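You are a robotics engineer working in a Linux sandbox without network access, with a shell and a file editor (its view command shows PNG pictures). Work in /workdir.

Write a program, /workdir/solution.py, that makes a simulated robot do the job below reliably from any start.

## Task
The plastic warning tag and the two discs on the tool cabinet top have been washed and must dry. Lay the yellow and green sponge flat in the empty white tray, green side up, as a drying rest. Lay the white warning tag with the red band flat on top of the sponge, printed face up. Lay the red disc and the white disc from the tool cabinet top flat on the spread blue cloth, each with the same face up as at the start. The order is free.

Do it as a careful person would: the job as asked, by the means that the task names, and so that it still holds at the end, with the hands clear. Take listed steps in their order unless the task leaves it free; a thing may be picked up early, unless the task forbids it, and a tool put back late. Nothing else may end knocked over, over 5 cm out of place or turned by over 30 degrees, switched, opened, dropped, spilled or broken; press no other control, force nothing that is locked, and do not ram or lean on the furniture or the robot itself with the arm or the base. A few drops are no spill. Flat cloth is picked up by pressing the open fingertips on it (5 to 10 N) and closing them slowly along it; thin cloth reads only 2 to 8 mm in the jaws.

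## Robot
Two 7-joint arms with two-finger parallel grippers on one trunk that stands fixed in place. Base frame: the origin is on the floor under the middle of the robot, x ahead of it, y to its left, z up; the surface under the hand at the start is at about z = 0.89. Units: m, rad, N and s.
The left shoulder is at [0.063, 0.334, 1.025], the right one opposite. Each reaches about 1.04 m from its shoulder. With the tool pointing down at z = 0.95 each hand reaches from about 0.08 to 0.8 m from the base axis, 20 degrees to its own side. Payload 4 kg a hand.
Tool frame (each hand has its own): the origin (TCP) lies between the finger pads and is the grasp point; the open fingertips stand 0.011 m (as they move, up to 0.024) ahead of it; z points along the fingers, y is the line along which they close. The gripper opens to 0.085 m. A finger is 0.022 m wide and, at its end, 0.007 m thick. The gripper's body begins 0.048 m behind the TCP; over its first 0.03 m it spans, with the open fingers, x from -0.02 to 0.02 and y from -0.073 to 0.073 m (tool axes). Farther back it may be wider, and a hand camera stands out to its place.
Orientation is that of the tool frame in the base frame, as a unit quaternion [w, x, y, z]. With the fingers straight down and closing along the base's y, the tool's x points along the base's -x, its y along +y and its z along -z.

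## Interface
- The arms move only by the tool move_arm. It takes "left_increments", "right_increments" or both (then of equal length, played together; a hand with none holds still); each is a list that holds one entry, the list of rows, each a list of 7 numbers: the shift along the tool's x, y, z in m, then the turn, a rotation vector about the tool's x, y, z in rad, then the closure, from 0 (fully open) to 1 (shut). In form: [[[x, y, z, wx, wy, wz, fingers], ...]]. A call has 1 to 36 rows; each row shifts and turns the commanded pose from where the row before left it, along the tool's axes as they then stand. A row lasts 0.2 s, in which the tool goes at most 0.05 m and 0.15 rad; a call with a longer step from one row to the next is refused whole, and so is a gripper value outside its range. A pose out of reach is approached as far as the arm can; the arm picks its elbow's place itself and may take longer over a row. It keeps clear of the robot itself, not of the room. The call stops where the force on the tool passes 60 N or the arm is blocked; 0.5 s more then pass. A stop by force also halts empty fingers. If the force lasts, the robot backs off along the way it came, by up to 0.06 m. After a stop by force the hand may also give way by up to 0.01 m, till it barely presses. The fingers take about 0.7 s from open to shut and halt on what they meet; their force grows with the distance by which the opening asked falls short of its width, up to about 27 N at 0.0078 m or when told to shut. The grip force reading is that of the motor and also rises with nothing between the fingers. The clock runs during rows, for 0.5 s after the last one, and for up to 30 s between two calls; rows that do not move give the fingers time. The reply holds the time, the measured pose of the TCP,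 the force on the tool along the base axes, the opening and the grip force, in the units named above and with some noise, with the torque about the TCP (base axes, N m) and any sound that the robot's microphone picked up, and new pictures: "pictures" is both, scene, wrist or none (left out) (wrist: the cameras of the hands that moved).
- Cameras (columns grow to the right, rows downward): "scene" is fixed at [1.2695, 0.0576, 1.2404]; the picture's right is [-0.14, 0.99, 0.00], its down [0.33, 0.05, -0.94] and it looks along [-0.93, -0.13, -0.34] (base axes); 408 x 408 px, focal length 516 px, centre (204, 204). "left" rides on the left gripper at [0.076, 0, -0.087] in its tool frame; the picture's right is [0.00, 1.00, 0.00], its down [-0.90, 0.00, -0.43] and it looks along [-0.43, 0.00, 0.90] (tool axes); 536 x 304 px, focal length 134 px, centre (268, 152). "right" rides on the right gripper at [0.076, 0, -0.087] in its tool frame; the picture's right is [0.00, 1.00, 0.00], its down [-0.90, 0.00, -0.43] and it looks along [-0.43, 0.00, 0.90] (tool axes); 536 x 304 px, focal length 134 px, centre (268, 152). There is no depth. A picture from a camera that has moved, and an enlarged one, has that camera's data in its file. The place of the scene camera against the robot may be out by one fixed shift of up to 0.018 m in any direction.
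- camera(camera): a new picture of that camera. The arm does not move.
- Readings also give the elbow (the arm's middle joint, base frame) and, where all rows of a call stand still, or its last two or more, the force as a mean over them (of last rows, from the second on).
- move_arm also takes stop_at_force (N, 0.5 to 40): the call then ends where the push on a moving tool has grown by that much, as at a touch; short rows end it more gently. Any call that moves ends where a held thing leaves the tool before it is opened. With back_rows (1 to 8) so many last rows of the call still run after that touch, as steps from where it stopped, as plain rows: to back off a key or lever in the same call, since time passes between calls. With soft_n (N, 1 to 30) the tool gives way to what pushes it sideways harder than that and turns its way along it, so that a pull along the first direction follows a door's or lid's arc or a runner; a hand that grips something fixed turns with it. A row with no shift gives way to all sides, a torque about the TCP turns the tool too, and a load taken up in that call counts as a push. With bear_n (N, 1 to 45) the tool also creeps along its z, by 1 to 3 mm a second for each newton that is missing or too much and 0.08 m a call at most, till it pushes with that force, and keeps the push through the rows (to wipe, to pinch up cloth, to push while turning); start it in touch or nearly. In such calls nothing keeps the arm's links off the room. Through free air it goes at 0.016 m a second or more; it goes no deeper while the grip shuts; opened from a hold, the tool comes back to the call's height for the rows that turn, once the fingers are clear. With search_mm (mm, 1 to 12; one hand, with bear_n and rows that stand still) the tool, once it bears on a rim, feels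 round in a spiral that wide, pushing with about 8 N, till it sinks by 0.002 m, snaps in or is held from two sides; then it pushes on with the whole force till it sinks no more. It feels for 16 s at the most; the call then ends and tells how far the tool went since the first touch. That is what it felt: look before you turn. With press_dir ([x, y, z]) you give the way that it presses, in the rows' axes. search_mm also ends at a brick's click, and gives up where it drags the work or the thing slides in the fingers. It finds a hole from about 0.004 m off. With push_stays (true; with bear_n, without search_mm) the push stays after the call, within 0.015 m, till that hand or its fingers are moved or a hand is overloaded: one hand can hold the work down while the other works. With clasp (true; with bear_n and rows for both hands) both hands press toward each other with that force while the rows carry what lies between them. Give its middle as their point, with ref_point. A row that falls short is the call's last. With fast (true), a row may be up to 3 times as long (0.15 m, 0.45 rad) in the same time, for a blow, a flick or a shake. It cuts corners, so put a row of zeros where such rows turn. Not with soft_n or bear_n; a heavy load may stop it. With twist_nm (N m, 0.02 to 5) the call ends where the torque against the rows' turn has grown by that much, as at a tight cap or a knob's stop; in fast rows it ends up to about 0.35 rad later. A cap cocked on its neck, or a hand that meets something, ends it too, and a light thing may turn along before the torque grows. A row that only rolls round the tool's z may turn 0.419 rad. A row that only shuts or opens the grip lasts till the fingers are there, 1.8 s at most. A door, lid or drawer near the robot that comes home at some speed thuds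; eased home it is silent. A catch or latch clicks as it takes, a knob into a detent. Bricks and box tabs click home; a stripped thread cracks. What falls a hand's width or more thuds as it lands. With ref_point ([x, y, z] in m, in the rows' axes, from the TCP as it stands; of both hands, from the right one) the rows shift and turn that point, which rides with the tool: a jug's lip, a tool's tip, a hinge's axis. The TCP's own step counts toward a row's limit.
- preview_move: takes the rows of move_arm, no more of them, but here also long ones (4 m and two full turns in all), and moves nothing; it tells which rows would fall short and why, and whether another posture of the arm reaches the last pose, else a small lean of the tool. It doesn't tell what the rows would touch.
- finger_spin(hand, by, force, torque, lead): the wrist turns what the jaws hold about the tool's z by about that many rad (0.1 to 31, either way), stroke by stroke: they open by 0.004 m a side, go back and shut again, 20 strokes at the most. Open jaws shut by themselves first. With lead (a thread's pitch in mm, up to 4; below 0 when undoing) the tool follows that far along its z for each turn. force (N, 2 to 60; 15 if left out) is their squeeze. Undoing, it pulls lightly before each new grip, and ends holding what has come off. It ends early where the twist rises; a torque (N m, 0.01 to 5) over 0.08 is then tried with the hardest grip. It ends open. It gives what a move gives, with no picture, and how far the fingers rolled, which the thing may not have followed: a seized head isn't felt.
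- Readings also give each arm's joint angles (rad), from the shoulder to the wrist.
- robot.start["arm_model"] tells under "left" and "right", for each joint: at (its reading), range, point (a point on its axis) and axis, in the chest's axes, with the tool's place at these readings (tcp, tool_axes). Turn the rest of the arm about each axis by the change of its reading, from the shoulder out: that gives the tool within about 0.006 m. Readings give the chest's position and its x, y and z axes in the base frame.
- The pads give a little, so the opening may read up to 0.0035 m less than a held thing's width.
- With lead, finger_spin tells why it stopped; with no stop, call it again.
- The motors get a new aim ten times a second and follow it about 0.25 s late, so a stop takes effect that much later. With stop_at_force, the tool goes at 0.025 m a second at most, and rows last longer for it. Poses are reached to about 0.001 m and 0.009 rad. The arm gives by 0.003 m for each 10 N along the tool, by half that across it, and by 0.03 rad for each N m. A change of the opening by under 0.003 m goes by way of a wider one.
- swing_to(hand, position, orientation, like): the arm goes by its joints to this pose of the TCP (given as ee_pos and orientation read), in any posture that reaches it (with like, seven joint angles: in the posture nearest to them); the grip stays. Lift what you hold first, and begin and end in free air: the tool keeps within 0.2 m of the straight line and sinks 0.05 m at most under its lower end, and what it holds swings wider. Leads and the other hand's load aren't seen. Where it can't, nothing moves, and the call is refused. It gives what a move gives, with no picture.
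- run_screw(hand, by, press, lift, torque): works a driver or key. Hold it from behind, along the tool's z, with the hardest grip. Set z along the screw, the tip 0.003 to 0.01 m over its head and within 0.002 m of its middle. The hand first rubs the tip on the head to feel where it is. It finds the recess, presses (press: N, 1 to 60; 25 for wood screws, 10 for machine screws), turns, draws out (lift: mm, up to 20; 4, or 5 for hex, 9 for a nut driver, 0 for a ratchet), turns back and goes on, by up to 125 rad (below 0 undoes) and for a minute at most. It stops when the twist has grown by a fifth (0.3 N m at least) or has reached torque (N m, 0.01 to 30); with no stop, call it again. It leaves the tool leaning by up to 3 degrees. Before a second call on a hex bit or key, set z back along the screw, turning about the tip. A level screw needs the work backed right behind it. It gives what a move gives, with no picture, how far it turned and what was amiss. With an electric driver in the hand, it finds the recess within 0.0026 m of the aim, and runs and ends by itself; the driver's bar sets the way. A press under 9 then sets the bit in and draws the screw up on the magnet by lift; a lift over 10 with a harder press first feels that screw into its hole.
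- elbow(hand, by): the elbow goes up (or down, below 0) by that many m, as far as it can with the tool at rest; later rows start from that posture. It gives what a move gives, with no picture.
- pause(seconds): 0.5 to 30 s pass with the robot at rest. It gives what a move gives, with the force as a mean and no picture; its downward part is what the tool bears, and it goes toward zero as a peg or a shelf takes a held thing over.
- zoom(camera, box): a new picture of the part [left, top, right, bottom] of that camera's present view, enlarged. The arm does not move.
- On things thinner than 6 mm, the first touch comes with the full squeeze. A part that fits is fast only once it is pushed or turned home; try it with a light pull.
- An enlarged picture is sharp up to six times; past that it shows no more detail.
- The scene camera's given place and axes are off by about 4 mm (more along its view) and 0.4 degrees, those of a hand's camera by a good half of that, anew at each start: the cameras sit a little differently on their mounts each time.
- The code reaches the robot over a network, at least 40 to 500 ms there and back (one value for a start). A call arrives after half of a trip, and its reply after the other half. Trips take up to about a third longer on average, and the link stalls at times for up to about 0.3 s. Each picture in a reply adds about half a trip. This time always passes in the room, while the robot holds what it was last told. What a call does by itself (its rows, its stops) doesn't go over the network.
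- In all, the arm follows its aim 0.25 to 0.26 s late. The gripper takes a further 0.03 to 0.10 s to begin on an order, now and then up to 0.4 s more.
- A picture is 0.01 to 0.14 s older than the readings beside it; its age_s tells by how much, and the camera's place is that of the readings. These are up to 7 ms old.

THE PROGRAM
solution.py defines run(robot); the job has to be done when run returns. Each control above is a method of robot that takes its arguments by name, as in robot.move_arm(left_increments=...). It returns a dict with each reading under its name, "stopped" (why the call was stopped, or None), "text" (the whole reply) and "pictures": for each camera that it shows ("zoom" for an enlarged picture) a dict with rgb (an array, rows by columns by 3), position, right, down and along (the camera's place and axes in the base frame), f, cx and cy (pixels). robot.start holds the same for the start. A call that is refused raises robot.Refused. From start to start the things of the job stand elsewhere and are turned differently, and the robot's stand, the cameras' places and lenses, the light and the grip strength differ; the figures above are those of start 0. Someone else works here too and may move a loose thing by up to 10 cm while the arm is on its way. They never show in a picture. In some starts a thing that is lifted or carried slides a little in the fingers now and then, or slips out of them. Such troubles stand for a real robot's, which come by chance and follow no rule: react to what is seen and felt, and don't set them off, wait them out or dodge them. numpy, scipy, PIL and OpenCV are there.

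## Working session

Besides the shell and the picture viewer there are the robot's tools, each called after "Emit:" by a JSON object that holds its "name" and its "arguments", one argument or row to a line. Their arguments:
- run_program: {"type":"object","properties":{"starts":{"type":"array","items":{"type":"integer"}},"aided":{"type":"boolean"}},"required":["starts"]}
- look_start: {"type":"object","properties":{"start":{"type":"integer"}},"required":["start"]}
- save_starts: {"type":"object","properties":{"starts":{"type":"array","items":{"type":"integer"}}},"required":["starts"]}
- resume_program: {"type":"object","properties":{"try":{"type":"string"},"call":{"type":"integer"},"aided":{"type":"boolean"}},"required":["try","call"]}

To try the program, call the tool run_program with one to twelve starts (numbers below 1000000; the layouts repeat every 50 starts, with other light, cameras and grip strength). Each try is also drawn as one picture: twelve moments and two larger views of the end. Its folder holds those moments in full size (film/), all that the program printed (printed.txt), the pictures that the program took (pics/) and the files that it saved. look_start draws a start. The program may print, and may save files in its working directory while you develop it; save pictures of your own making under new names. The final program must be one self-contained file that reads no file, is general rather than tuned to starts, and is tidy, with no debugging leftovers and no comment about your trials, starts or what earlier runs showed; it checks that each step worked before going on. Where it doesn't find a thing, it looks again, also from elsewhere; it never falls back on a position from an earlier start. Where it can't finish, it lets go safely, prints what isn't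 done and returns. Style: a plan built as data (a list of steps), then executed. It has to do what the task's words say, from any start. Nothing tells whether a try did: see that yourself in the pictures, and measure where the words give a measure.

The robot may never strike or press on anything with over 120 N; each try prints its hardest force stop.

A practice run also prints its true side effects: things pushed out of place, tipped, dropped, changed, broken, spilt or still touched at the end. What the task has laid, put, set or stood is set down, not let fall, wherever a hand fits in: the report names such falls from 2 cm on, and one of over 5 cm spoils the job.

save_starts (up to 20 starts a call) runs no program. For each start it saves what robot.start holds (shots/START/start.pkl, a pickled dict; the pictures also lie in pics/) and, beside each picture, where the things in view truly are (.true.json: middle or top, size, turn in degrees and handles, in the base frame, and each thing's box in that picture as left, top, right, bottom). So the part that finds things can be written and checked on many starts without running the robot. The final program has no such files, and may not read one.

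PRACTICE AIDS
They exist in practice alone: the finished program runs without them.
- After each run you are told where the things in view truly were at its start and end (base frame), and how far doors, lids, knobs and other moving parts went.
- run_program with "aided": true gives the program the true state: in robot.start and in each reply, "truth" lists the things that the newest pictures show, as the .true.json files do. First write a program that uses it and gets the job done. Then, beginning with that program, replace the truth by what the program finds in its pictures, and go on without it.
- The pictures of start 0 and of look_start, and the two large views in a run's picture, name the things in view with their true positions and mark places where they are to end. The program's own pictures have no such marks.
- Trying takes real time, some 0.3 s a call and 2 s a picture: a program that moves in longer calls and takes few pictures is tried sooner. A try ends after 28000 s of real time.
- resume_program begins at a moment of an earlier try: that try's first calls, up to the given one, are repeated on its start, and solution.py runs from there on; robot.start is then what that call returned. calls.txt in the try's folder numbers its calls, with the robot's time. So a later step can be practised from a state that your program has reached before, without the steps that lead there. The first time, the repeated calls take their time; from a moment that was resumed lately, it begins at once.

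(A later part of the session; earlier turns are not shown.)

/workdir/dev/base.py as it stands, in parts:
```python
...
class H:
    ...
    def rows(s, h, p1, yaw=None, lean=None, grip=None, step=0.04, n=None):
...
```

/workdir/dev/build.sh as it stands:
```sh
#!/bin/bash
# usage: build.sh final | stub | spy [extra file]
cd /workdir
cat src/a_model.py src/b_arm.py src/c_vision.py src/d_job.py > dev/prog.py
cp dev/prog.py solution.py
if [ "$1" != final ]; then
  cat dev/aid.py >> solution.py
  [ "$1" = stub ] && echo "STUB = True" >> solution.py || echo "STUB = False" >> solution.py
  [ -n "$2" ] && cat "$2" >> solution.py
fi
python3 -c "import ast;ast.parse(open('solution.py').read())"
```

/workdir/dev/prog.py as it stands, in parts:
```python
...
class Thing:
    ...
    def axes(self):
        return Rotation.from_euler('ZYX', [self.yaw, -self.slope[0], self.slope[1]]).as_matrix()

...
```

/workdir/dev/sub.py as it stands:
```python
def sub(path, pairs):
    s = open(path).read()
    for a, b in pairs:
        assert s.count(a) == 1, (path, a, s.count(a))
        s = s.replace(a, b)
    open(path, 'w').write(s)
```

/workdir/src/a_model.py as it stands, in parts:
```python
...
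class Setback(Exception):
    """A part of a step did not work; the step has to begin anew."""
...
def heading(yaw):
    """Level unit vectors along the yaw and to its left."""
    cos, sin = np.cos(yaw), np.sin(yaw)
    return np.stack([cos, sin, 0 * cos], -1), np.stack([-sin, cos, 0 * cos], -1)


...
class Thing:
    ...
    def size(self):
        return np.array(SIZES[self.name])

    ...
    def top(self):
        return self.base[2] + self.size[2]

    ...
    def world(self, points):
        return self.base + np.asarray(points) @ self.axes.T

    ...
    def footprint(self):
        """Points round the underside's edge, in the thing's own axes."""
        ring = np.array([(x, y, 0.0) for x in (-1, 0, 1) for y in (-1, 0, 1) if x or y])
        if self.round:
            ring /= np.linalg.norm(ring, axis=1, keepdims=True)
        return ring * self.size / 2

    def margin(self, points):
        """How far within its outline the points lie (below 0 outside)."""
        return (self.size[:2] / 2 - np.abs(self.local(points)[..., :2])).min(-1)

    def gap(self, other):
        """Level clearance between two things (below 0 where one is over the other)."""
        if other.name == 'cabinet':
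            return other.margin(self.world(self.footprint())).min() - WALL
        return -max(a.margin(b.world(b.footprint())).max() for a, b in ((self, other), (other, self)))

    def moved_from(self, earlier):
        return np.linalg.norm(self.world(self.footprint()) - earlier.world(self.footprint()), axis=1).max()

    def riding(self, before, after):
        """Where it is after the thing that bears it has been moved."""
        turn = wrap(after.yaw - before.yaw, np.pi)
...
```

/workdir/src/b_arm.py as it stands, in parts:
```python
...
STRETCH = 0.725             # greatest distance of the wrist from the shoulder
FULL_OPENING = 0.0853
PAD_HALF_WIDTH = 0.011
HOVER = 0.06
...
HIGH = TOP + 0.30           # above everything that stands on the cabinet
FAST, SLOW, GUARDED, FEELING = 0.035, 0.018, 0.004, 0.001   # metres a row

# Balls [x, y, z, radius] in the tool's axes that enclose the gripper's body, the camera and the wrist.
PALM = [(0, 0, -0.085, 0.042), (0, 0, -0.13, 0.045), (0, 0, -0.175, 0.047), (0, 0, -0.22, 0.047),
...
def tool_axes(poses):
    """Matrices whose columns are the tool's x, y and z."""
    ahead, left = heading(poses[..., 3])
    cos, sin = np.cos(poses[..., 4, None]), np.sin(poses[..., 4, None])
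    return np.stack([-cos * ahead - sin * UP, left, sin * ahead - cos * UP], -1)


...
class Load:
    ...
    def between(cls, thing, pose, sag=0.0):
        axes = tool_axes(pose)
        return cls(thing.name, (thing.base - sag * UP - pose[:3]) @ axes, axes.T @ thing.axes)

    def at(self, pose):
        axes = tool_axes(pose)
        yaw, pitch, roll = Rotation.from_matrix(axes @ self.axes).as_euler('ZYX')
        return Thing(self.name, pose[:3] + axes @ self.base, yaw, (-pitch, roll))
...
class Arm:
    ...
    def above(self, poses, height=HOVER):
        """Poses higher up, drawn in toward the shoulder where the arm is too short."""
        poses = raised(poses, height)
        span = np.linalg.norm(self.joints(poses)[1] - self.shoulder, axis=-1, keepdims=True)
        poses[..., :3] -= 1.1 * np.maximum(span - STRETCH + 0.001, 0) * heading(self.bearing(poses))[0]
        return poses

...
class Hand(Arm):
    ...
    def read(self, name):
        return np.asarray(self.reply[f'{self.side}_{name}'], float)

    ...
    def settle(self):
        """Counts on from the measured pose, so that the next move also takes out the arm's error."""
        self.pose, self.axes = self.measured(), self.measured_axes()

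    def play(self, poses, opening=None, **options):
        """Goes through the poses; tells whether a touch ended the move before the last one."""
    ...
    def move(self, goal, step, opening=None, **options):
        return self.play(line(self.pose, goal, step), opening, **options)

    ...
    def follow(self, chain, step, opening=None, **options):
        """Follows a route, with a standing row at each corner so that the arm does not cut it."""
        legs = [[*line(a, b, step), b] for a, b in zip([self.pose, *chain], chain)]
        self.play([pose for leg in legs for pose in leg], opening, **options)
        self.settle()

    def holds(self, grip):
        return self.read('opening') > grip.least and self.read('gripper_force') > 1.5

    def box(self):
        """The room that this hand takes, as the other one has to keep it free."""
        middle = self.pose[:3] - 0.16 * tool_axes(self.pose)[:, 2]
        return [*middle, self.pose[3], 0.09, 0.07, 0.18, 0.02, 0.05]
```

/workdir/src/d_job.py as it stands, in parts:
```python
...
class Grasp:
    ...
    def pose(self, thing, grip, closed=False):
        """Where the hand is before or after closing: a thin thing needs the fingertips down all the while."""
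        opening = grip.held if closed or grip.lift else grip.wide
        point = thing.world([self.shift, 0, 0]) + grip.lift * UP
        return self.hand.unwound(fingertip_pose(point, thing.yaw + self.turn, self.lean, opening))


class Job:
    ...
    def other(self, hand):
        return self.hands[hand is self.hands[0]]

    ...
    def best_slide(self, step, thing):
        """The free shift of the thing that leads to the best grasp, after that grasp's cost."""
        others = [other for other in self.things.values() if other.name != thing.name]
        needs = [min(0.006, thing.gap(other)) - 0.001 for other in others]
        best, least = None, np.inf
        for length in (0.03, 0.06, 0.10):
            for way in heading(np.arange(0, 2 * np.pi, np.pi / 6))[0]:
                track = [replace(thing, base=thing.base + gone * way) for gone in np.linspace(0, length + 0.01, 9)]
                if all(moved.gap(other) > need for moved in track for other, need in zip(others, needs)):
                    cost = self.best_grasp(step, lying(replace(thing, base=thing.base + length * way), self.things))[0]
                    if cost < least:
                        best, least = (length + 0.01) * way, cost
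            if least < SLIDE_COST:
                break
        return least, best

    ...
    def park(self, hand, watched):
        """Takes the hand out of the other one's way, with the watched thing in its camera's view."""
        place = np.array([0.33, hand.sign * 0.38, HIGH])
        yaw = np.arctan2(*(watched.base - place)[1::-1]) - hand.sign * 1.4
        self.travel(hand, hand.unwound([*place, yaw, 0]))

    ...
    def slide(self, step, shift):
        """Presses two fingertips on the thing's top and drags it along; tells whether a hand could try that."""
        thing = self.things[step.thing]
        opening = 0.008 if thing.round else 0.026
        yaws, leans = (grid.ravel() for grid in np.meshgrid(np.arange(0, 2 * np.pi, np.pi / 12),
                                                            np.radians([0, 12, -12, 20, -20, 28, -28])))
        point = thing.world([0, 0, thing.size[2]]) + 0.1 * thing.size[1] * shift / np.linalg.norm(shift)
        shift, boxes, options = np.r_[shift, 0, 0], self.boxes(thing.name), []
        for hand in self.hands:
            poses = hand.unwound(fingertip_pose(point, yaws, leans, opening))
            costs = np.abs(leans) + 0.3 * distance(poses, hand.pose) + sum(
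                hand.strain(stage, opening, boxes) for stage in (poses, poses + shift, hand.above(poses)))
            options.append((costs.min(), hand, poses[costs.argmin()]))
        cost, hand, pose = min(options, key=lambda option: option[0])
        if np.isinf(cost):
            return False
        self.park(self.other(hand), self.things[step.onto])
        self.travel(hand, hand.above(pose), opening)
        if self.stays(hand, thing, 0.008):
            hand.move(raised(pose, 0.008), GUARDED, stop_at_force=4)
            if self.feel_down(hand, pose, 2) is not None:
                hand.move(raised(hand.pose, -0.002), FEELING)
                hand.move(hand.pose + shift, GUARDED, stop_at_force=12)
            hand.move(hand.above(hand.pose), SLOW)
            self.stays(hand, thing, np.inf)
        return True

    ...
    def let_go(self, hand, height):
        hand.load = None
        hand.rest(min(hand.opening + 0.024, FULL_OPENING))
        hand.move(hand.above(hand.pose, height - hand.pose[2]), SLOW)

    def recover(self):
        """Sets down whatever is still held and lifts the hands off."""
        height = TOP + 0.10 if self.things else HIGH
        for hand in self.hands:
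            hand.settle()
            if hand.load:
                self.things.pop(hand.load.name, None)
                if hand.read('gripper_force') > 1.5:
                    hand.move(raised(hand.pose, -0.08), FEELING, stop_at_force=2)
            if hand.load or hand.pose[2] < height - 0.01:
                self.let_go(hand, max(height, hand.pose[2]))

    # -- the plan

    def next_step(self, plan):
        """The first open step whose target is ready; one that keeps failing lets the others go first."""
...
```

```bash
cd /workdir && cp -r src dev/src_019 && python3 - <<'EOF'
exec(open('dev/sub.py').read())
sub('src/a_model.py',[("""    def moved_from(self, earlier):
        return np.linalg.norm(self.world(self.footprint()) - earlier.world(self.footprint()), axis=1).max()
""","""    def moved_from(self, earlier):
        \"\"\"How far its edge has gone; the height counts little, as a picture tells it badly.\"\"\"
        shifts = self.world(self.footprint()) - earlier.world(self.footprint())
        return np.linalg.norm(shifts * [1, 1, 0.3], axis=1).max()
""")])
sub('src/b_arm.py',[("""        self.play([pose for leg in legs for pose in leg], opening, **options)
        self.settle()
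""","""        self.play([pose for leg in legs for pose in leg], opening, **options)
        self.settle()
        if self.flipped():
            raise Setback(f'the {self.side} shoulder is near its stop')

    def flipped(self):
        \"\"\"Whether the shoulder has come round the wrong way, as it may when the upper arm stands upright.\"\"\"
        return self.read('joint angles')[1] < -0.2

    def unflip(self):
        \"\"\"Swings the arm back into its usual posture, high above the top.\"\"\"
        self.move(self.above(self.pose, HIGH - self.pose[2]), SLOW)
        self.reply = self.robot.swing_to(hand=self.side, position=self.read('ee_pos').tolist(),
                                         orientation=self.read('orientation').tolist(),
                                         like=[*USUAL_POSTURE, float(self.read('joint angles')[6])])
        self.settle()
"""),
("""FULL_OPENING = 0.0853
""","""USUAL_POSTURE = (0.4, 0.4, 0.0, 1.1, 0.0, 1.7)  # of the first six joints, with the elbow up
FULL_OPENING = 0.0853
""")])
sub('src/d_job.py',[("""        place = np.array([0.33, hand.sign * 0.38, HIGH])""","""        place = np.array([0.39, hand.sign * 0.39, HIGH])"""),
("""                self.let_go(hand, max(height, hand.pose[2]))
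""","""                self.let_go(hand, max(height, hand.pose[2]))
        for hand in self.hands:
            if hand.flipped():
                hand.unflip()
"""),
("""        needs = [min(0.006, thing.gap(other)) - 0.001 for other in others]
        best, least = None, np.inf
        for length in (0.03, 0.06, 0.10):
            for way in heading(np.arange(0, 2 * np.pi, np.pi / 6))[0]:
                track = [replace(thing, base=thing.base + gone * way) for gone in np.linspace(0, length + 0.01, 9)]
                if all(moved.gap(other) > need for moved in track for other, need in zip(others, needs)):
""","""        needs = [min(0.006, thing.gap(other)) - 0.001 for other in others]
        props = [other for other in others if other.name in ('tray', 'sponge') and thing.gap(other) < 0]
        best, least = None, np.inf
        if any(prop.margin(thing.base) > 0 for prop in props):
            return least, best
        for length in (0.03, 0.06, 0.10):
            for way in heading(np.arange(0, 2 * np.pi, np.pi / 6))[0]:
                track = [replace(thing, base=thing.base + gone * way) for gone in np.linspace(0, length + 0.01, 9)]
                if (all(moved.gap(other) > need for moved in track for other, need in zip(others, needs))
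                        and all(track[-1].gap(prop) - thing.gap(prop) > 0.9 * length for prop in props)):
"""),
("""        \"\"\"The free shift of the thing that leads to the best grasp, after that grasp's cost.\"\"\"
""","""        \"\"\"The free shift of the thing that leads to the best grasp, after that grasp's cost.

        A thing that leans on another may only be drawn away from it, or that one would come along.
        \"\"\"
"""),
("""        point = thing.world([0, 0, thing.size[2]]) + 0.1 * thing.size[1] * shift / np.linalg.norm(shift)
""","""        lower_end = np.where(np.abs(thing.slope) > 0.22, -np.sign(thing.slope) * thing.size[:2] / 4, 0)
        point = thing.world([*lower_end, thing.size[2]]) + 0.1 * thing.size[1] * shift / np.linalg.norm(shift)
"""),
])
EOF
dev/build.sh spy; cat dev/offplan.py | head -50
```

```text
import sys,time; sys.path.insert(0,'/workdir/dev')
from data import load
exec(open('/workdir/dev/prog.py').read()); exec(open('/workdir/dev/aid.py').read())
class R: pass
LOG=[]
def follow(self,chain,step,opening=None,**o):
    LOG.append((self,self.pose,chain)); self.pose=chain[-1]
    if opening: self.opening=opening
Hand.follow=follow
for i in map(int,sys.argv[1:]) if len(sys.argv)>1 else range(40):
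    d,T=load(i); r=R(); r.start=d; job=Job(r); job.things=true_things(T.values())
    if i==32: job.things['tray']=Thing('tray',np.array([.79,.03,TOP]),np.pi/2); job.things['bottle']=Thing('bottle',np.array([.82,-.24,TOP]),np.radians(-70)); 
    b=job.things['bottle'].base; job.things['cabinet']=Thing('cabinet',b+([.16,-.27,0] if b[0]<.6 else [-.16,.27,0]),np.pi/2)
    for h in job.hands: h.pose[2]=HIGH
    s=f'{i:2d}'; t0=time.time()
    for x,y,yaw in OUTLOOKS[:2 if i%5 else 4]:
        for h in job.hands: job.travel(h,h.unwound([x,h.sign*y,HIGH,h.sign*yaw,0]))
    for st in PLAN:
        th=job.things[st.thing]; c0,g=job.best_grasp(st,th); s+=f' | {st.thing[:3]}'
        if c0>SLIDE_COST+1:
            c1,sh=job.best_slide(st,th); s+=f' ({c0:.1f}>{c1:.1f})'
            if c1+SLIDE_COST<c0: th=job.things[st.thing]=replace(th,base=th.base+sh); c0,g=job.best_grasp(st,th); s+='SLIDE'
        if g is None: s+=' NONE'; continue
        h=g.hand; job.park(job.other(h),job.things[st.onto])
        try:
            job.travel(h,h.above(g.pose(th,st.grip)),st.grip.wide)
            p=g.pose(th,st.grip,True); h.load=Load.between(th,p,st.grip.sag); h.pose=h.above(p,CARRYING+st.grip.sag); h.opening=st.grip.tight; LOG.clear()
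            for turn in range(5):
                c,stop,goal=job.best_spot(st,h,h.load,h.pose)
                if turn and distance(stop,h.pose)<.008 and distance(stop,goal)<.06: break
                job.travel(h,stop)
            s+=f" {h.side[0]} {np.degrees(g.lean):3.0f} {g.shift*1e3:3.0f} c{c0:.1f} r{''.join(str(len(l[2])) for l in LOG)} z{(max(h.load.at(x).base[2] for x in LOG[0][2])-TOP)*1e3:2.0f} L{sum(np.linalg.norm(np.diff(np.vstack([l[1],l[2]])[:,:3],axis=0),axis=1).sum() for l in LOG)*100:2.0f}"
            job.things[st.thing]=h.load.at(goal); h.load=None; h.pose=h.above(goal)
            if st.onto=='tray': s+=f" a{np.degrees(wrap(job.things['sponge'].yaw-job.things['tray'].yaw,np.pi)):.0f}"
            if not job.done(st): s+=' NOTDONE'
        except Setback as e: s+=' '+str(e); h.load=None
    print(s,f'{time.time()-t0:.1f}s',flush=True)
```

Emit:
{"name": "resume_program", "arguments": {
  "try": "019_start132",
  "call": 238,
  "aided": true
}}

```text
start 132: the program ran to its end; ended at 519 s after 43 calls; force stops 1, the hardest at 84 N; side effects: stock tray was pushed out of place; stock tray is still touched; sponge doesn't lie flat; picture: runs/021_start132/film.png
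truly, at the start (base frame, m): sponge middle [0.626, -0.187, 0.906]; white stock tray top [0.79, 0.03, 0.893], turned -90.0 degrees; warning tag middle [0.506, -0.214, 0.891], turned -28.0 degrees; red disc middle [0.595, -0.061, 0.892], turned -91.0 degrees; microfibre cloth middle [0.577, 0.218, 0.893]; white disc middle [0.445, 0.016, 0.892], turned -179.0 degrees; top tool cabinet drawer middle [0.547, 0.03, 0.776], slid to 0.0 (shut 0.0, open 0.415); spray bottle middle [0.82, -0.24, 1.002], turned 110.0 degrees
truly, at the end (base frame, m): sponge middle [0.839, 0.028, 0.925]; white stock tray top [0.834, 0.03, 0.909], turned -90.0 degrees; warning tag middle [0.533, 0.002, 0.891], turned -158.0 degrees; red disc middle [0.54, 0.219, 0.898], turned -95.0 degrees; microfibre cloth middle [0.574, 0.217, 0.893]; white disc middle [0.539, 0.148, 0.898], turned 177.0 degrees; stock tray middle [0.837, 0.03, 0.921], turned -90.0 degrees; spray bottle middle [0.82, -0.24, 1.002], turned 110.0 degrees; top tool cabinet drawer middle [0.547, 0.03, 0.776], slid to 0.0 (shut 0.0, open 0.415); second tool cabinet drawer middle [0.547, 0.03, 0.64], slid to 0.0 (shut 0.0, open 0.415)
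truly, parts that move: top tool cabinet drawer slides from 0 (shut) to 415 (open) mm: 0 at the start, 0 to 0 on the way, 0 at the end; second tool cabinet drawer slides from 0 (shut) to 415 (open) mm: 0 at the start, 0 to 0 on the way, 0 at the end; third tool cabinet drawer slides from 0 (shut) to 415 (open) mm: 0 at the start, 0 to 0 on the way, 0 at the end; emergency stop button slides from 0 (shut) to 8 (open) mm: 0 at the start, 0 to 0 on the way, 0 at the end; parts scale tare button slides from 0 (shut) to 2 (open) mm: -0 at the start, -0 to -0 on the way, -0 at the end
g moved
setback: row 1 steps farther than a row can; nothing moved
setback: row 1 steps farther than a row can; nothing moved
setback: row 1 steps farther than a row can; nothing moved
setback: row 1 steps farther than a row can; nothing moved
setback: row 1 steps farther than a row can; nothing moved
setback: row 1 steps farther than a row can; nothing moved
setback: row 1 steps farther than a row can; nothing moved
setback: row 1 steps farther than a row can; nothing moved
setback: row 1 steps farther than a row can; nothing moved
setback: row 1 steps farther than a row can; nothing moved
setback: row 1 steps farther than a row can; nothing moved
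setback: row 1 steps farther than a row can; nothing moved
setback: row 1 steps farther than a row can; nothing moved
setback: row 1 steps farther than a row can; nothing moved
setback: row 1 steps farther than a row can; nothing moved
setback: row 1 steps farther than a row can; nothing moved
setback: row 1 steps farther than a row can; nothing moved
setback: row 1 steps farther than a row can; nothing moved
setback: row 1 steps farther than a row can; nothing moved
setback: row 1 steps farther than a row can; nothing moved
setback: row 1 steps farther than a row can; nothing moved
setback: row 1 steps farther than a row can; nothing moved
setback: row 1 steps farther than a row can; nothing moved
setback: row 1 steps farther than a row can; nothing moved
setback: row 1 steps farther than a row can; nothing moved
setback: row 1 steps farther than a row can; nothing moved
setback: row 1 steps farther than a row can; nothing moved
setback: row 1 steps farther than a row can; nothing moved
setback: row 1 steps farther than a row can; nothing moved
setback: row 1 steps farther than a row can; nothing moved
setback: row 1 steps farther than a row can; nothing moved
setback: row 1 steps farther than a row can; nothing moved
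setback: row 1 steps farther than a row can; nothing moved
setback: row 1 steps farther than a row can; nothing moved
setback: row 1 steps farther than a row can; nothing moved
setback: row 1 steps farther than a row can; nothing moved
setback: row 1 steps farther than a row can; nothing moved
setback: row 1 steps farther than a row can; nothing moved
setback: row 1 steps farther than a row can; nothing moved
NOT done: the red disc flat on the cloth
NOT done: the white disc flat on the cloth
NOT done: the sponge flat in the tray, green side up
NOT done: the tag flat on the sponge, printed face up
```

Emit:
{"name": "resume_program", "arguments": {
  "try": "019_start135",
  "call": 226,
  "aided": true
}}

```text
start 135: the program ran to its end; ended at 546 s after 61 calls; force stops 0; side effects: none; picture: runs/022_start135/film.png
truly, at the start (base frame, m): sponge middle [0.546, 0.206, 0.906]; white stock tray top [0.41, -0.03, 0.893], turned 90.0 degrees; warning tag middle [0.703, 0.176, 0.891], turned 169.0 degrees; red disc middle [0.596, -0.025, 0.892], turned -42.0 degrees; microfibre cloth middle [0.624, -0.218, 0.893]; white disc middle [0.703, 0.003, 0.892], turned -15.0 degrees; spray bottle trigger middle [0.369, 0.269, 1.07], turned to -0.0 degrees (shut 0.0, open 20.0); spray bottle middle [0.38, 0.24, 1.002], turned -70.0 degrees; stock tray middle [0.41, -0.03, 0.905], turned 90.0 degrees; top tool cabinet drawer middle [0.653, -0.03, 0.776], slid to 0.0 (shut 0.0, open 0.415)
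truly, at the end (base frame, m): sponge middle [0.403, -0.028, 0.91]; white stock tray top [0.402, -0.03, 0.893], turned 90.0 degrees; warning tag middle [0.406, -0.027, 0.927], turned -90.0 degrees; red disc middle [0.659, -0.148, 0.898], turned -45.0 degrees; microfibre cloth middle [0.624, -0.218, 0.893]; white disc middle [0.655, -0.224, 0.898], turned -20.0 degrees; spray bottle trigger middle [0.369, 0.269, 1.07], turned to -0.0 degrees (shut 0.0, open 20.0); spray bottle middle [0.38, 0.24, 1.002], turned -70.0 degrees; stock tray middle [0.402, -0.03, 0.905], turned 90.0 degrees
truly, parts that move: spray bottle trigger turns from 0 (shut) to 20 (open) degrees: -0 at the start, -0 to -0 on the way, -0 at the end; top tool cabinet drawer slides from 0 (shut) to 415 (open) mm: 0 at the start, 0 to 0 on the way, 0 at the end
done: the red disc flat on the cloth
done: the white disc flat on the cloth
done: the sponge flat in the tray, green side up
done: the tag flat on the sponge, printed face up
```

```bash
cd /workdir && head -14 runs/021_start132/log.txt | cut -c1-260; head -5 runs/021_start132/printed.txt | cut -c1-400; head -8 runs/021_start132/calls.txt; sed -n 236,246p runs/021_start132/calls.txt
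```

```text
>>> setback: row 1 steps farther than a row can; nothing moved
>>> setback: row 1 steps farther than a row can; nothing moved
>>> setback: row 1 steps farther than a row can; nothing moved
>>> setback: row 1 steps farther than a row can; nothing moved
>>> setback: row 1 steps farther than a row can; nothing moved
>>> setback: row 1 steps farther than a row can; nothing moved
>>> setback: row 1 steps farther than a row can; nothing moved
>>> setback: row 1 steps farther than a row can; nothing moved
>>> setback: row 1 steps farther than a row can; nothing moved
>>> setback: row 1 steps farther than a row can; nothing moved
>>> setback: row 1 steps farther than a row can; nothing moved
>>> setback: row 1 steps farther than a row can; nothing moved
>>> setback: row 1 steps farther than a row can; nothing moved
>>> setback: row 1 steps farther than a row can; nothing moved
setback: row 1 steps farther than a row can; nothing moved
setback: row 1 steps farther than a row can; nothing moved
setback: row 1 steps farther than a row can; nothing moved
setback: row 1 steps farther than a row can; nothing moved
setback: row 1 steps farther than a row can; nothing moved
1 1.2 s move_arm
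2 2.4 s move_arm
3 3.6 s move_arm
4 5.1 s move_arm
5 8.3 s move_arm
6 11.5 s move_arm
7 11.6 s camera
8 11.7 s camera
236 513.1 s move_arm
237 514.5 s move_arm
238 515.5 s move_arm
```

View /workdir/runs/021_start132/film.png

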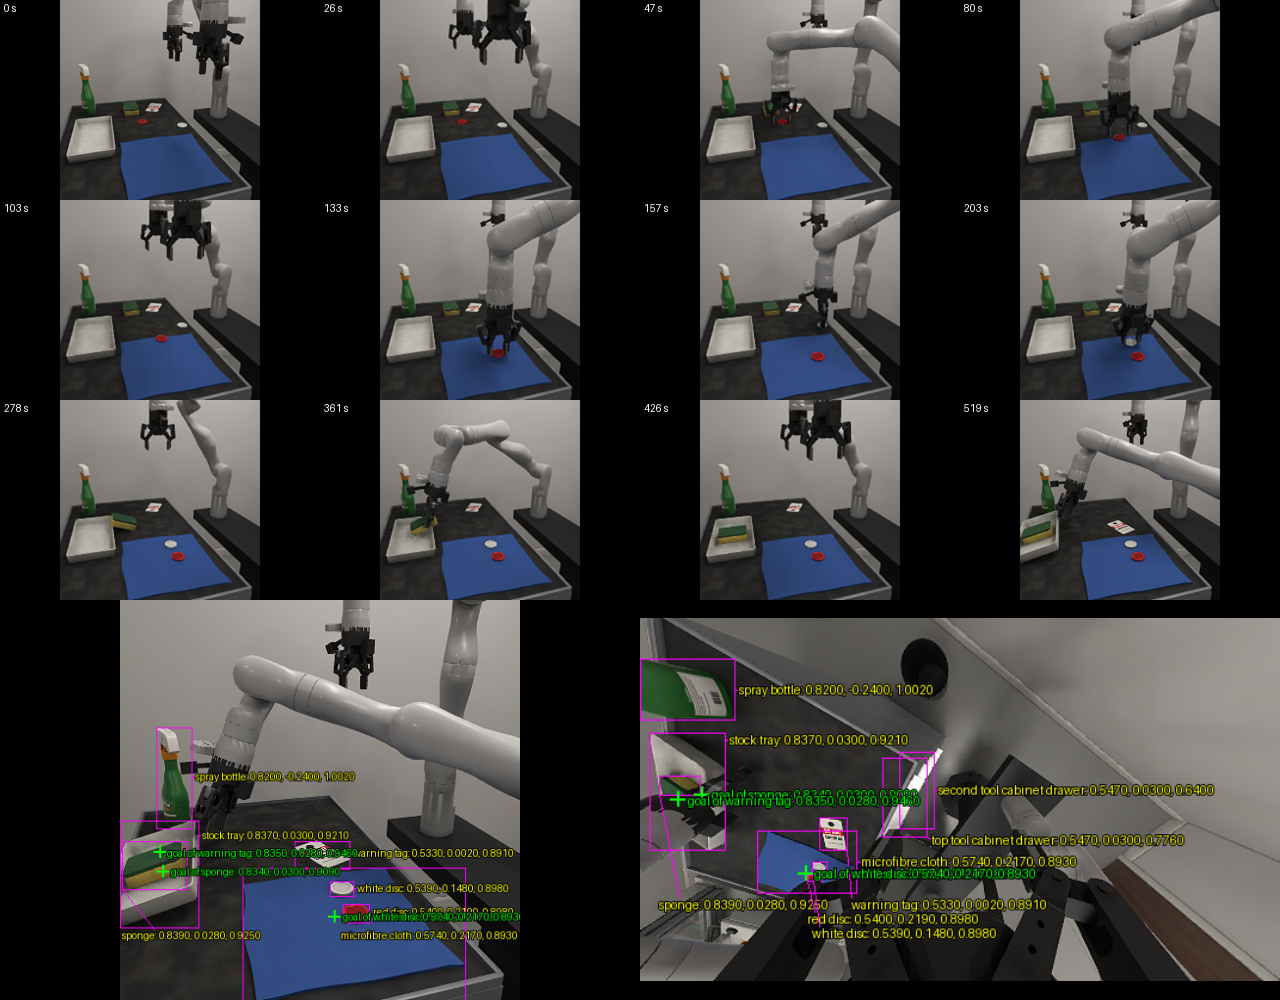

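```bash
cd /workdir && python3 - <<'EOF'
exec(open('dev/sub.py').read())
sub('src/b_arm.py',[("""                axes = tool_axes(pose)
                turn = Rotation.from_matrix(self.axes.T @ axes).as_rotvec()
                shift = self.axes.T @ (pose[:3] - self.pose[:3])
                rows.append([*shift.tolist(), *turn.tolist(), max(0.0, 1 - self.opening / FULL_OPENING)])
                self.pose, self.axes = pose, axes
""","""                turn = Rotation.from_matrix(self.axes.T @ tool_axes(pose)).as_rotvec()
                turn *= ROW_TURN / max(np.linalg.norm(turn), ROW_TURN)
                shift = self.axes.T @ (pose[:3] - self.pose[:3])
                rows.append([*shift.tolist(), *turn.tolist(), max(0.0, 1 - self.opening / FULL_OPENING)])
                self.pose, self.axes = pose, self.axes @ Rotation.from_rotvec(turn).as_matrix()
"""),
("""FAST, SLOW, GUARDED, FEELING = 0.035, 0.018, 0.004, 0.001   # metres a row
""","""FAST, SLOW, GUARDED, FEELING = 0.035, 0.018, 0.004, 0.001   # metres a row
ROW_TURN = 0.149            # radians a row at most
""")])
s=open('dev/drops.py').read()
import re
s=re.sub(r"RANGES = .*","RANGES = {'red disc': [], 'white disc': [], 'sponge': [], 'tag': [(-.024, -.004)]}",s)
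open('dev/drops_tag.py','w').write(s)
s=re.sub(r"RANGES = .*","RANGES = {'red disc': [(-.014, -.004)], 'white disc': [(-.022, -.008)], 'sponge': [], 'tag': [(-.024, -.004)]}",s)
open('dev/drops_tag.py','w').write(s)
EOF
dev/build.sh spy dev/drops_tag.py; timeout 560 python3 dev/offplan.py 0 1 5 6 10 16 17 21 23 25 29 32 33 37 2>&1 | cut -c1-200
```

```text
 0 | red r  -7   0 c0.8 r2 z16 L33 | whi r -14   0 c1.1 r1 z16 L21 | spo r   0   0 c0.1 r12 z15 L19 a-90 | tag (inf>2.6)SLIDE l -20  24 c1.6 r12 z15 L39 12.6s
 1 | red r   0   0 c0.3 r1 z16 L24 | whi r  -7   0 c0.9 r1 z16 L24 | spo r   0   0 c0.7 r22 z15 L42 a90 | tag l -17   0 c0.9 r12 z15 L52 3.5s
 5 | red r -14   0 c1.0 r1 z16 L23 | whi l -20   0 c1.4 r1 z16 L19 | spo l   0   0 c0.3 r12 z15 L39 a90 | tag l -17  12 c0.7 r12 z15 L51 2.5s
 6 | red r   0   0 c0.5 r1 z16 L30 | whi r  14   0 c1.1 r1 z16 L17 | spo l   0   0 c0.9 r22 z15 L65 a-90 | tag l -17   0 c0.8 r12 z15 L50 4.2s
10 | red r   0   0 c0.3 r1 z16 L24 | whi r  -7   0 c0.8 r1 z16 L11 | spo l  -9   0 c1.2 r121 z15 L61 a-90 | tag l -17   0 c1.1 r12 z15 L46 10.4s
16 | red r   0   0 c0.4 r1 z16 L23 | whi r  14   0 c1.1 r1 z16 L22 | spo l   0  24 c0.9 r12 z15 L39 a90 | tag l -17   0 c0.3 r12 z15 L39 2.9s
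17 | red r   0   0 c0.5 r1 z16 L28 | whi r -20   0 c1.4 r1 z16 L27 | spo l   0   0 c0.2 r12 z15 L32 a90 | tag l -17   0 c0.3 r12 z15 L39 2.5s
21 | red r   0   0 c0.5 r1 z16 L20 | whi l -14   0 c1.3 r1 z16 L18 | spo l   0   0 c0.3 r12 z15 L46 a90 | tag l -17   0 c0.3 r12 z15 L40 3.7s
23 | red r   0   0 c0.7 r1 z16 L24 | whi r -14   0 c1.3 r2 z16 L43 | spo l   0   0 c0.3 r12 z15 L46 a-90 | tag l -17   0 c0.4 r12 z15 L40 4.0s
25 | red r   0   0 c0.6 r1 z16 L31 | whi l -14   0 c1.3 r1 z16 L23 | spo l   0   0 c0.3 r12 z15 L42 a90 | tag l -17   0 c0.2 r12 z15 L30 8.3s
29 | red r   0   0 c0.5 r1 z16 L22 | whi r -20   0 c1.5 r1 z16 L20 | spo (inf>2.5)SLIDE l -18   0 c1.4 r22 z15 L51 a-90 | tag l -17   0 c0.3 r12 z15 L40 4.4s
32 | red l   0   0 c0.6 r1 z16 L28 | whi l   0   0 c0.6 r1 z16 L16 | spo r -25   0 c1.3 r12 z15 L32 a-90 | tag r -20   0 c1.8 r12 z15 L41 3.8s
33 | red r   0   0 c0.5 r1 z16 L30 | whi r  -7   0 c0.9 r1 z16 L12 | spo r   0   0 c0.4 r121 z15 L40 a90 | tag l -17   0 c0.9 r12 z15 L47 3.7s
37 | red r   0   0 c0.5 r2 z16 L31 | whi r  14   0 c1.1 r3 z16 L28 | spo l   0   0 c1.0 r221 z15 L47 a-90 | tag r -17   0 c1.2 r12 z15 L32 6.9s
```

Emit:
{"name": "run_program", "arguments": {
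  "starts": [132,182,232,173,185,131],
  "aided": true
}}

```text
start 132: the program ran to its end; ended at 1391 s after 708 calls; force stops 0; side effects: none; picture: runs/023_start132/film.png
truly, at the start (base frame, m): sponge middle [0.626, -0.187, 0.906]; white stock tray top [0.79, 0.03, 0.893], turned -90.0 degrees; warning tag middle [0.506, -0.214, 0.891], turned -28.0 degrees; red disc middle [0.595, -0.061, 0.892], turned -91.0 degrees; microfibre cloth middle [0.577, 0.218, 0.893]; white disc middle [0.445, 0.016, 0.892], turned -179.0 degrees; top tool cabinet drawer middle [0.547, 0.03, 0.776], slid to 0.0 (shut 0.0, open 0.415); spray bottle middle [0.82, -0.24, 1.002], turned 110.0 degrees
truly, at the end (base frame, m): sponge middle [0.786, -0.02, 0.91]; white stock tray top [0.795, 0.031, 0.893], turned -89.0 degrees; warning tag middle [0.686, -0.02, 0.908], turned -87.0 degrees; red disc middle [0.543, 0.218, 0.898], turned -93.0 degrees; microfibre cloth middle [0.576, 0.218, 0.893]; white disc middle [0.54, 0.149, 0.898], turned 177.0 degrees; spray bottle trigger middle [0.83, -0.269, 1.07], turned to -0.0 degrees (shut 0.0, open 20.0); spray bottle middle [0.82, -0.24, 1.002], turned 110.0 degrees; stock tray middle [0.795, 0.031, 0.905], turned -89.0 degrees; top tool cabinet drawer middle [0.547, 0.03, 0.776], slid to 0.0 (shut 0.0, open 0.415)
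truly, parts that move: top tool cabinet drawer slides from 0 (shut) to 415 (open) mm: 0 at the start, 0 to 0 on the way, 0 at the end; spray bottle trigger turns from 0 (shut) to 20 (open) degrees: -0 at the start, -0 to -0 on the way, -0 at the end; second tool cabinet drawer slides from 0 (shut) to 415 (open) mm: 0 at the start, 0 to 0 on the way, 0 at the end; parts scale tare button slides from 0 (shut) to 2 (open) mm: -0 at the start, -0 to -0 on the way, -0 at the end; emergency stop button slides from 0 (shut) to 8 (open) mm: 0 at the start, 0 to 0 on the way, 0 at the end
setback: FORCED DROP of the red disc at margin -0.007
setback: FORCED DROP of the white disc at margin -0.020
setback: FORCED DROP of the tag at margin -0.015
setback: no good grasp on the tag
setback: no good grasp on the tag
setback: no good grasp on the tag
setback: no good grasp on the tag
setback: no good grasp on the tag
setback: no good grasp on the tag
setback: no good grasp on the tag
setback: no good grasp on the tag
setback: no good grasp on the tag
done: the red disc flat on the cloth
done: the white disc flat on the cloth
done: the sponge flat in the tray, green side up
NOT done: the tag flat on the sponge, printed face up

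start 182: the program ran to its end; ended at 1379 s after 616 calls; force stops 0; side effects: none; picture: runs/023_start182/film.png
truly, at the start (base frame, m): sponge middle [0.626, -0.187, 0.906]; white stock tray top [0.79, 0.03, 0.893], turned -90.0 degrees; warning tag middle [0.506, -0.214, 0.891], turned -28.0 degrees; red disc middle [0.595, -0.061, 0.892], turned -91.0 degrees; microfibre cloth middle [0.577, 0.218, 0.893]; white disc middle [0.445, 0.016, 0.892], turned -179.0 degrees; top tool cabinet drawer middle [0.547, 0.03, 0.776], slid to 0.0 (shut 0.0, open 0.415); spray bottle middle [0.82, -0.24, 1.002], turned 110.0 degrees
truly, at the end (base frame, m): sponge middle [0.789, -0.017, 0.91]; white stock tray top [0.797, 0.032, 0.893], turned -88.0 degrees; warning tag middle [0.689, -0.021, 0.908], turned -84.0 degrees; red disc middle [0.54, 0.214, 0.898], turned -98.0 degrees; microfibre cloth middle [0.573, 0.217, 0.893]; white disc middle [0.536, 0.15, 0.898], turned 176.0 degrees; spray bottle trigger middle [0.83, -0.269, 1.07], turned to -0.0 degrees (shut 0.0, open 20.0); spray bottle middle [0.82, -0.24, 1.002], turned 110.0 degrees; top tool cabinet drawer middle [0.547, 0.03, 0.776], slid to 0.0 (shut 0.0, open 0.415); stock tray middle [0.797, 0.032, 0.905], turned -88.0 degrees
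truly, parts that move: top tool cabinet drawer slides from 0 (shut) to 415 (open) mm: 0 at the start, 0 to 0 on the way, 0 at the end; spray bottle trigger turns from 0 (shut) to 20 (open) degrees: -0 at the start, -0 to -0 on the way, -0 at the end; second tool cabinet drawer slides from 0 (shut) to 415 (open) mm: 0 at the start, 0 to 0 on the way, 0 at the end; parts scale tare button slides from 0 (shut) to 2 (open) mm: -0 at the start, -0 to -0 on the way, -0 at the end; emergency stop button slides from 0 (shut) to 8 (open) mm: 0 at the start, 0 to 0 on the way, 0 at the end
setback: FORCED DROP of the red disc at margin -0.009
setback: FORCED DROP of the white disc at margin -0.011
setback: FORCED DROP of the tag at margin -0.007
setback: no good grasp on the tag
setback: no good grasp on the tag
setback: no good grasp on the tag
setback: no good grasp on the tag
setback: no good grasp on the tag
setback: no good grasp on the tag
setback: no good grasp on the tag
setback: no good grasp on the tag
setback: no good grasp on the tag
done: the red disc flat on the cloth
done: the white disc flat on the cloth
done: the sponge flat in the tray, green side up
NOT done: the tag flat on the sponge, printed face up

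start 232: the program ran to its end; ended at 1350 s after 623 calls; force stops 0; side effects: none; picture: runs/023_start232/film.png
truly, at the start (base frame, m): sponge middle [0.626, -0.187, 0.906]; white stock tray top [0.79, 0.03, 0.893], turned -90.0 degrees; warning tag middle [0.506, -0.214, 0.891], turned -28.0 degrees; red disc middle [0.595, -0.061, 0.892], turned -91.0 degrees; microfibre cloth middle [0.577, 0.218, 0.893]; white disc middle [0.445, 0.016, 0.892], turned -179.0 degrees; top tool cabinet drawer middle [0.547, 0.03, 0.776], slid to 0.0 (shut 0.0, open 0.415); stock tray middle [0.79, 0.03, 0.905], turned -90.0 degrees
truly, at the end (base frame, m): sponge middle [0.788, -0.017, 0.91]; white stock tray top [0.797, 0.033, 0.893], turned -89.0 degrees; warning tag middle [0.685, -0.017, 0.907], turned -89.0 degrees; red disc middle [0.542, 0.217, 0.898], turned -95.0 degrees; microfibre cloth middle [0.577, 0.218, 0.893]; white disc middle [0.541, 0.148, 0.898], turned 176.0 degrees; spray bottle trigger middle [0.83, -0.269, 1.07], turned to -0.0 degrees (shut 0.0, open 20.0); spray bottle middle [0.82, -0.24, 1.002], turned 110.0 degrees; stock tray middle [0.797, 0.033, 0.905], turned -89.0 degrees; top tool cabinet drawer middle [0.547, 0.03, 0.776], slid to 0.0 (shut 0.0, open 0.415)
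truly, parts that move: top tool cabinet drawer slides from 0 (shut) to 415 (open) mm: 0 at the start, 0 to 0 on the way, 0 at the end; spray bottle trigger turns from 0 (shut) to 20 (open) degrees: -0 at the start, -0 to -0 on the way, -0 at the end; parts scale tare button slides from 0 (shut) to 2 (open) mm: -0 at the start, -0 to -0 on the way, -0 at the end; second tool cabinet drawer slides from 0 (shut) to 415 (open) mm: 0 at the start, 0 to 0 on the way, 0 at the end; emergency stop button slides from 0 (shut) to 8 (open) mm: 0 at the start, 0 to 0 on the way, 0 at the end
setback: FORCED DROP of the red disc at margin -0.005
setback: the cloth was not felt where it should be
setback: FORCED DROP of the white disc at margin -0.020
setback: FORCED DROP of the tag at margin -0.007
setback: no good grasp on the tag
setback: no good grasp on the tag
setback: no good grasp on the tag
setback: no good grasp on the tag
setback: no good grasp on the tag
setback: no good grasp on the tag
setback: no good grasp on the tag
setback: no good grasp on the tag
setback: no good grasp on the tag
done: the red disc flat on the cloth
done: the white disc flat on the cloth
done: the sponge flat in the tray, green side up
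NOT done: the tag flat on the sponge, printed face up

start 173: the program ran to its end; ended at 363 s after 167 calls; force stops 0; side effects: none; picture: runs/023_start173/film.png
truly, at the start (base frame, m): sponge middle [0.565, 0.22, 0.906]; white stock tray top [0.441, -0.099, 0.893], turned 101.0 degrees; warning tag middle [0.74, 0.093, 0.891], turned -57.0 degrees; red disc middle [0.592, -0.03, 0.892], turned -15.0 degrees; microfibre cloth middle [0.674, -0.268, 0.893]; white disc middle [0.64, 0.1, 0.892], turned -23.0 degrees; spray bottle trigger middle [0.419, 0.219, 1.07], turned to -0.0 degrees (shut 0.0, open 20.0); spray bottle middle [0.43, 0.19, 1.002], turned -70.0 degrees; stock tray middle [0.441, -0.099, 0.905], turned 101.0 degrees; top tool cabinet drawer middle [0.703, -0.08, 0.776], slid to 0.0 (shut 0.0, open 0.415)
truly, at the end (base frame, m): sponge middle [0.441, -0.098, 0.91]; white stock tray top [0.441, -0.099, 0.893], turned 101.0 degrees; warning tag middle [0.444, -0.097, 0.927], turned -80.0 degrees; red disc middle [0.708, -0.232, 0.898], turned 42.0 degrees; microfibre cloth middle [0.673, -0.268, 0.893]; white disc middle [0.743, -0.304, 0.898], turned -44.0 degrees; spray bottle middle [0.43, 0.19, 1.002], turned -70.0 degrees; stock tray middle [0.441, -0.099, 0.905], turned 101.0 degrees
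truly, parts that move: spray bottle trigger turns from 0 (shut) to 20 (open) degrees: -0 at the start, -0 to -0 on the way, -0 at the end; top tool cabinet drawer slides from 0 (shut) to 415 (open) mm: 0 at the start, 0 to 0 on the way, 0 at the end; emergency stop button slides from 0 (shut) to 8 (open) mm: 0 at the start, 0 to 0 on the way, 0 at the end; parts scale tare button slides from 0 (shut) to 2 (open) mm: -0 at the start, -0 to -0 on the way, -0 at the end
setback: FORCED DROP of the red disc at margin -0.008
setback: FORCED DROP of the white disc at margin -0.020
setback: FORCED DROP of the tag at margin -0.011
done: the red disc flat on the cloth
done: the white disc flat on the cloth
done: the sponge flat in the tray, green side up
done: the tag flat on the sponge, printed face up

start 185: the program ran to its end; ended at 336 s after 170 calls; force stops 0; side effects: none; picture: runs/023_start185/film.png
truly, at the start (base frame, m): sponge middle [0.546, 0.206, 0.906]; white stock tray top [0.41, -0.03, 0.893], turned 90.0 degrees; warning tag middle [0.703, 0.176, 0.891], turned 168.0 degrees; red disc middle [0.596, -0.025, 0.892], turned -42.0 degrees; microfibre cloth middle [0.623, -0.218, 0.893]; white disc middle [0.703, 0.003, 0.892], turned -15.0 degrees; spray bottle trigger middle [0.37, 0.269, 1.07], turned to -0.0 degrees (shut 0.0, open 20.0); spray bottle middle [0.38, 0.24, 1.002], turned -70.0 degrees; stock tray middle [0.41, -0.03, 0.905], turned 90.0 degrees
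truly, at the end (base frame, m): sponge middle [0.412, -0.029, 0.91]; white stock tray top [0.41, -0.03, 0.893], turned 90.0 degrees; warning tag middle [0.416, -0.031, 0.927], turned -90.0 degrees; red disc middle [0.657, -0.221, 0.898], turned -42.0 degrees; microfibre cloth middle [0.624, -0.217, 0.893]; white disc middle [0.662, -0.147, 0.898], turned -40.0 degrees; spray bottle middle [0.38, 0.24, 1.002], turned -70.0 degrees; stock tray middle [0.41, -0.03, 0.905], turned 90.0 degrees
truly, parts that move: spray bottle trigger turns from 0 (shut) to 20 (open) degrees: -0 at the start, -0 to -0 on the way, -0 at the end; top tool cabinet drawer slides from 0 (shut) to 415 (open) mm: 0 at the start, 0 to 0 on the way, 0 at the end; second tool cabinet drawer slides from 0 (shut) to 415 (open) mm: 0 at the start, 0 to 0 on the way, 0 at the end; third tool cabinet drawer slides from 0 (shut) to 415 (open) mm: 0 at the start, 0 to 0 on the way, 0 at the end; main switch turns from 0 (shut) to 90 (open) degrees: 90 at the start, 90 to 90 on the way, 90 at the end
setback: FORCED DROP of the red disc at margin -0.007
setback: FORCED DROP of the white disc at margin -0.008
setback: FORCED DROP of the tag at margin -0.023
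done: the red disc flat on the cloth
done: the white disc flat on the cloth
done: the sponge flat in the tray, green side up
done: the tag flat on the sponge, printed face up

start 131: the program ran to its end; ended at 336 s after 170 calls; force stops 0; side effects: none; picture: runs/023_start131/film.png
truly, at the start (base frame, m): sponge middle [0.711, 0.174, 0.906]; white stock tray top [0.41, -0.08, 0.893], turned 90.0 degrees; warning tag middle [0.538, 0.131, 0.891], turned -175.0 degrees; red disc middle [0.539, 0.026, 0.892], turned 54.0 degrees; microfibre cloth middle [0.623, -0.268, 0.893]; white disc middle [0.735, -0.042, 0.892], turned 4.0 degrees; spray bottle trigger middle [0.37, 0.219, 1.07], turned to -0.0 degrees (shut 0.0, open 20.0); spray bottle middle [0.38, 0.19, 1.002], turned -70.0 degrees; stock tray middle [0.41, -0.08, 0.905], turned 90.0 degrees
truly, at the end (base frame, m): sponge middle [0.408, -0.081, 0.91]; white stock tray top [0.41, -0.08, 0.893], turned 90.0 degrees; warning tag middle [0.41, -0.081, 0.927], turned -89.0 degrees; red disc middle [0.656, -0.266, 0.898], turned 43.0 degrees; microfibre cloth middle [0.624, -0.267, 0.893]; white disc middle [0.658, -0.199, 0.898], turned 3.0 degrees; spray bottle trigger middle [0.37, 0.219, 1.07], turned to -0.0 degrees (shut 0.0, open 20.0); spray bottle middle [0.38, 0.19, 1.002], turned -70.0 degrees; stock tray middle [0.41, -0.08, 0.905], turned 90.0 degrees; top tool cabinet drawer middle [0.653, -0.08, 0.776], slid to 0.0 (shut 0.0, open 0.415)
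truly, parts that move: spray bottle trigger turns from 0 (shut) to 20 (open) degrees: -0 at the start, -0 to -0 on the way, -0 at the end; top tool cabinet drawer slides from 0 (shut) to 415 (open) mm: 0 at the start, 0 to 0 on the way, 0 at the end; second tool cabinet drawer slides from 0 (shut) to 415 (open) mm: 0 at the start, 0 to 0 on the way, 0 at the end; third tool cabinet drawer slides from 0 (shut) to 415 (open) mm: 0 at the start, 0 to 0 on the way, 0 at the end; emergency stop button slides from 0 (shut) to 8 (open) mm: 0 at the start, 0 to 0 on the way, 0 at the end
setback: FORCED DROP of the red disc at margin -0.014
setback: FORCED DROP of the white disc at margin -0.009
setback: FORCED DROP of the tag at margin -0.016
done: the red disc flat on the cloth
done: the white disc flat on the cloth
done: the sponge flat in the tray, green side up
done: the tag flat on the sponge, printed face up
```

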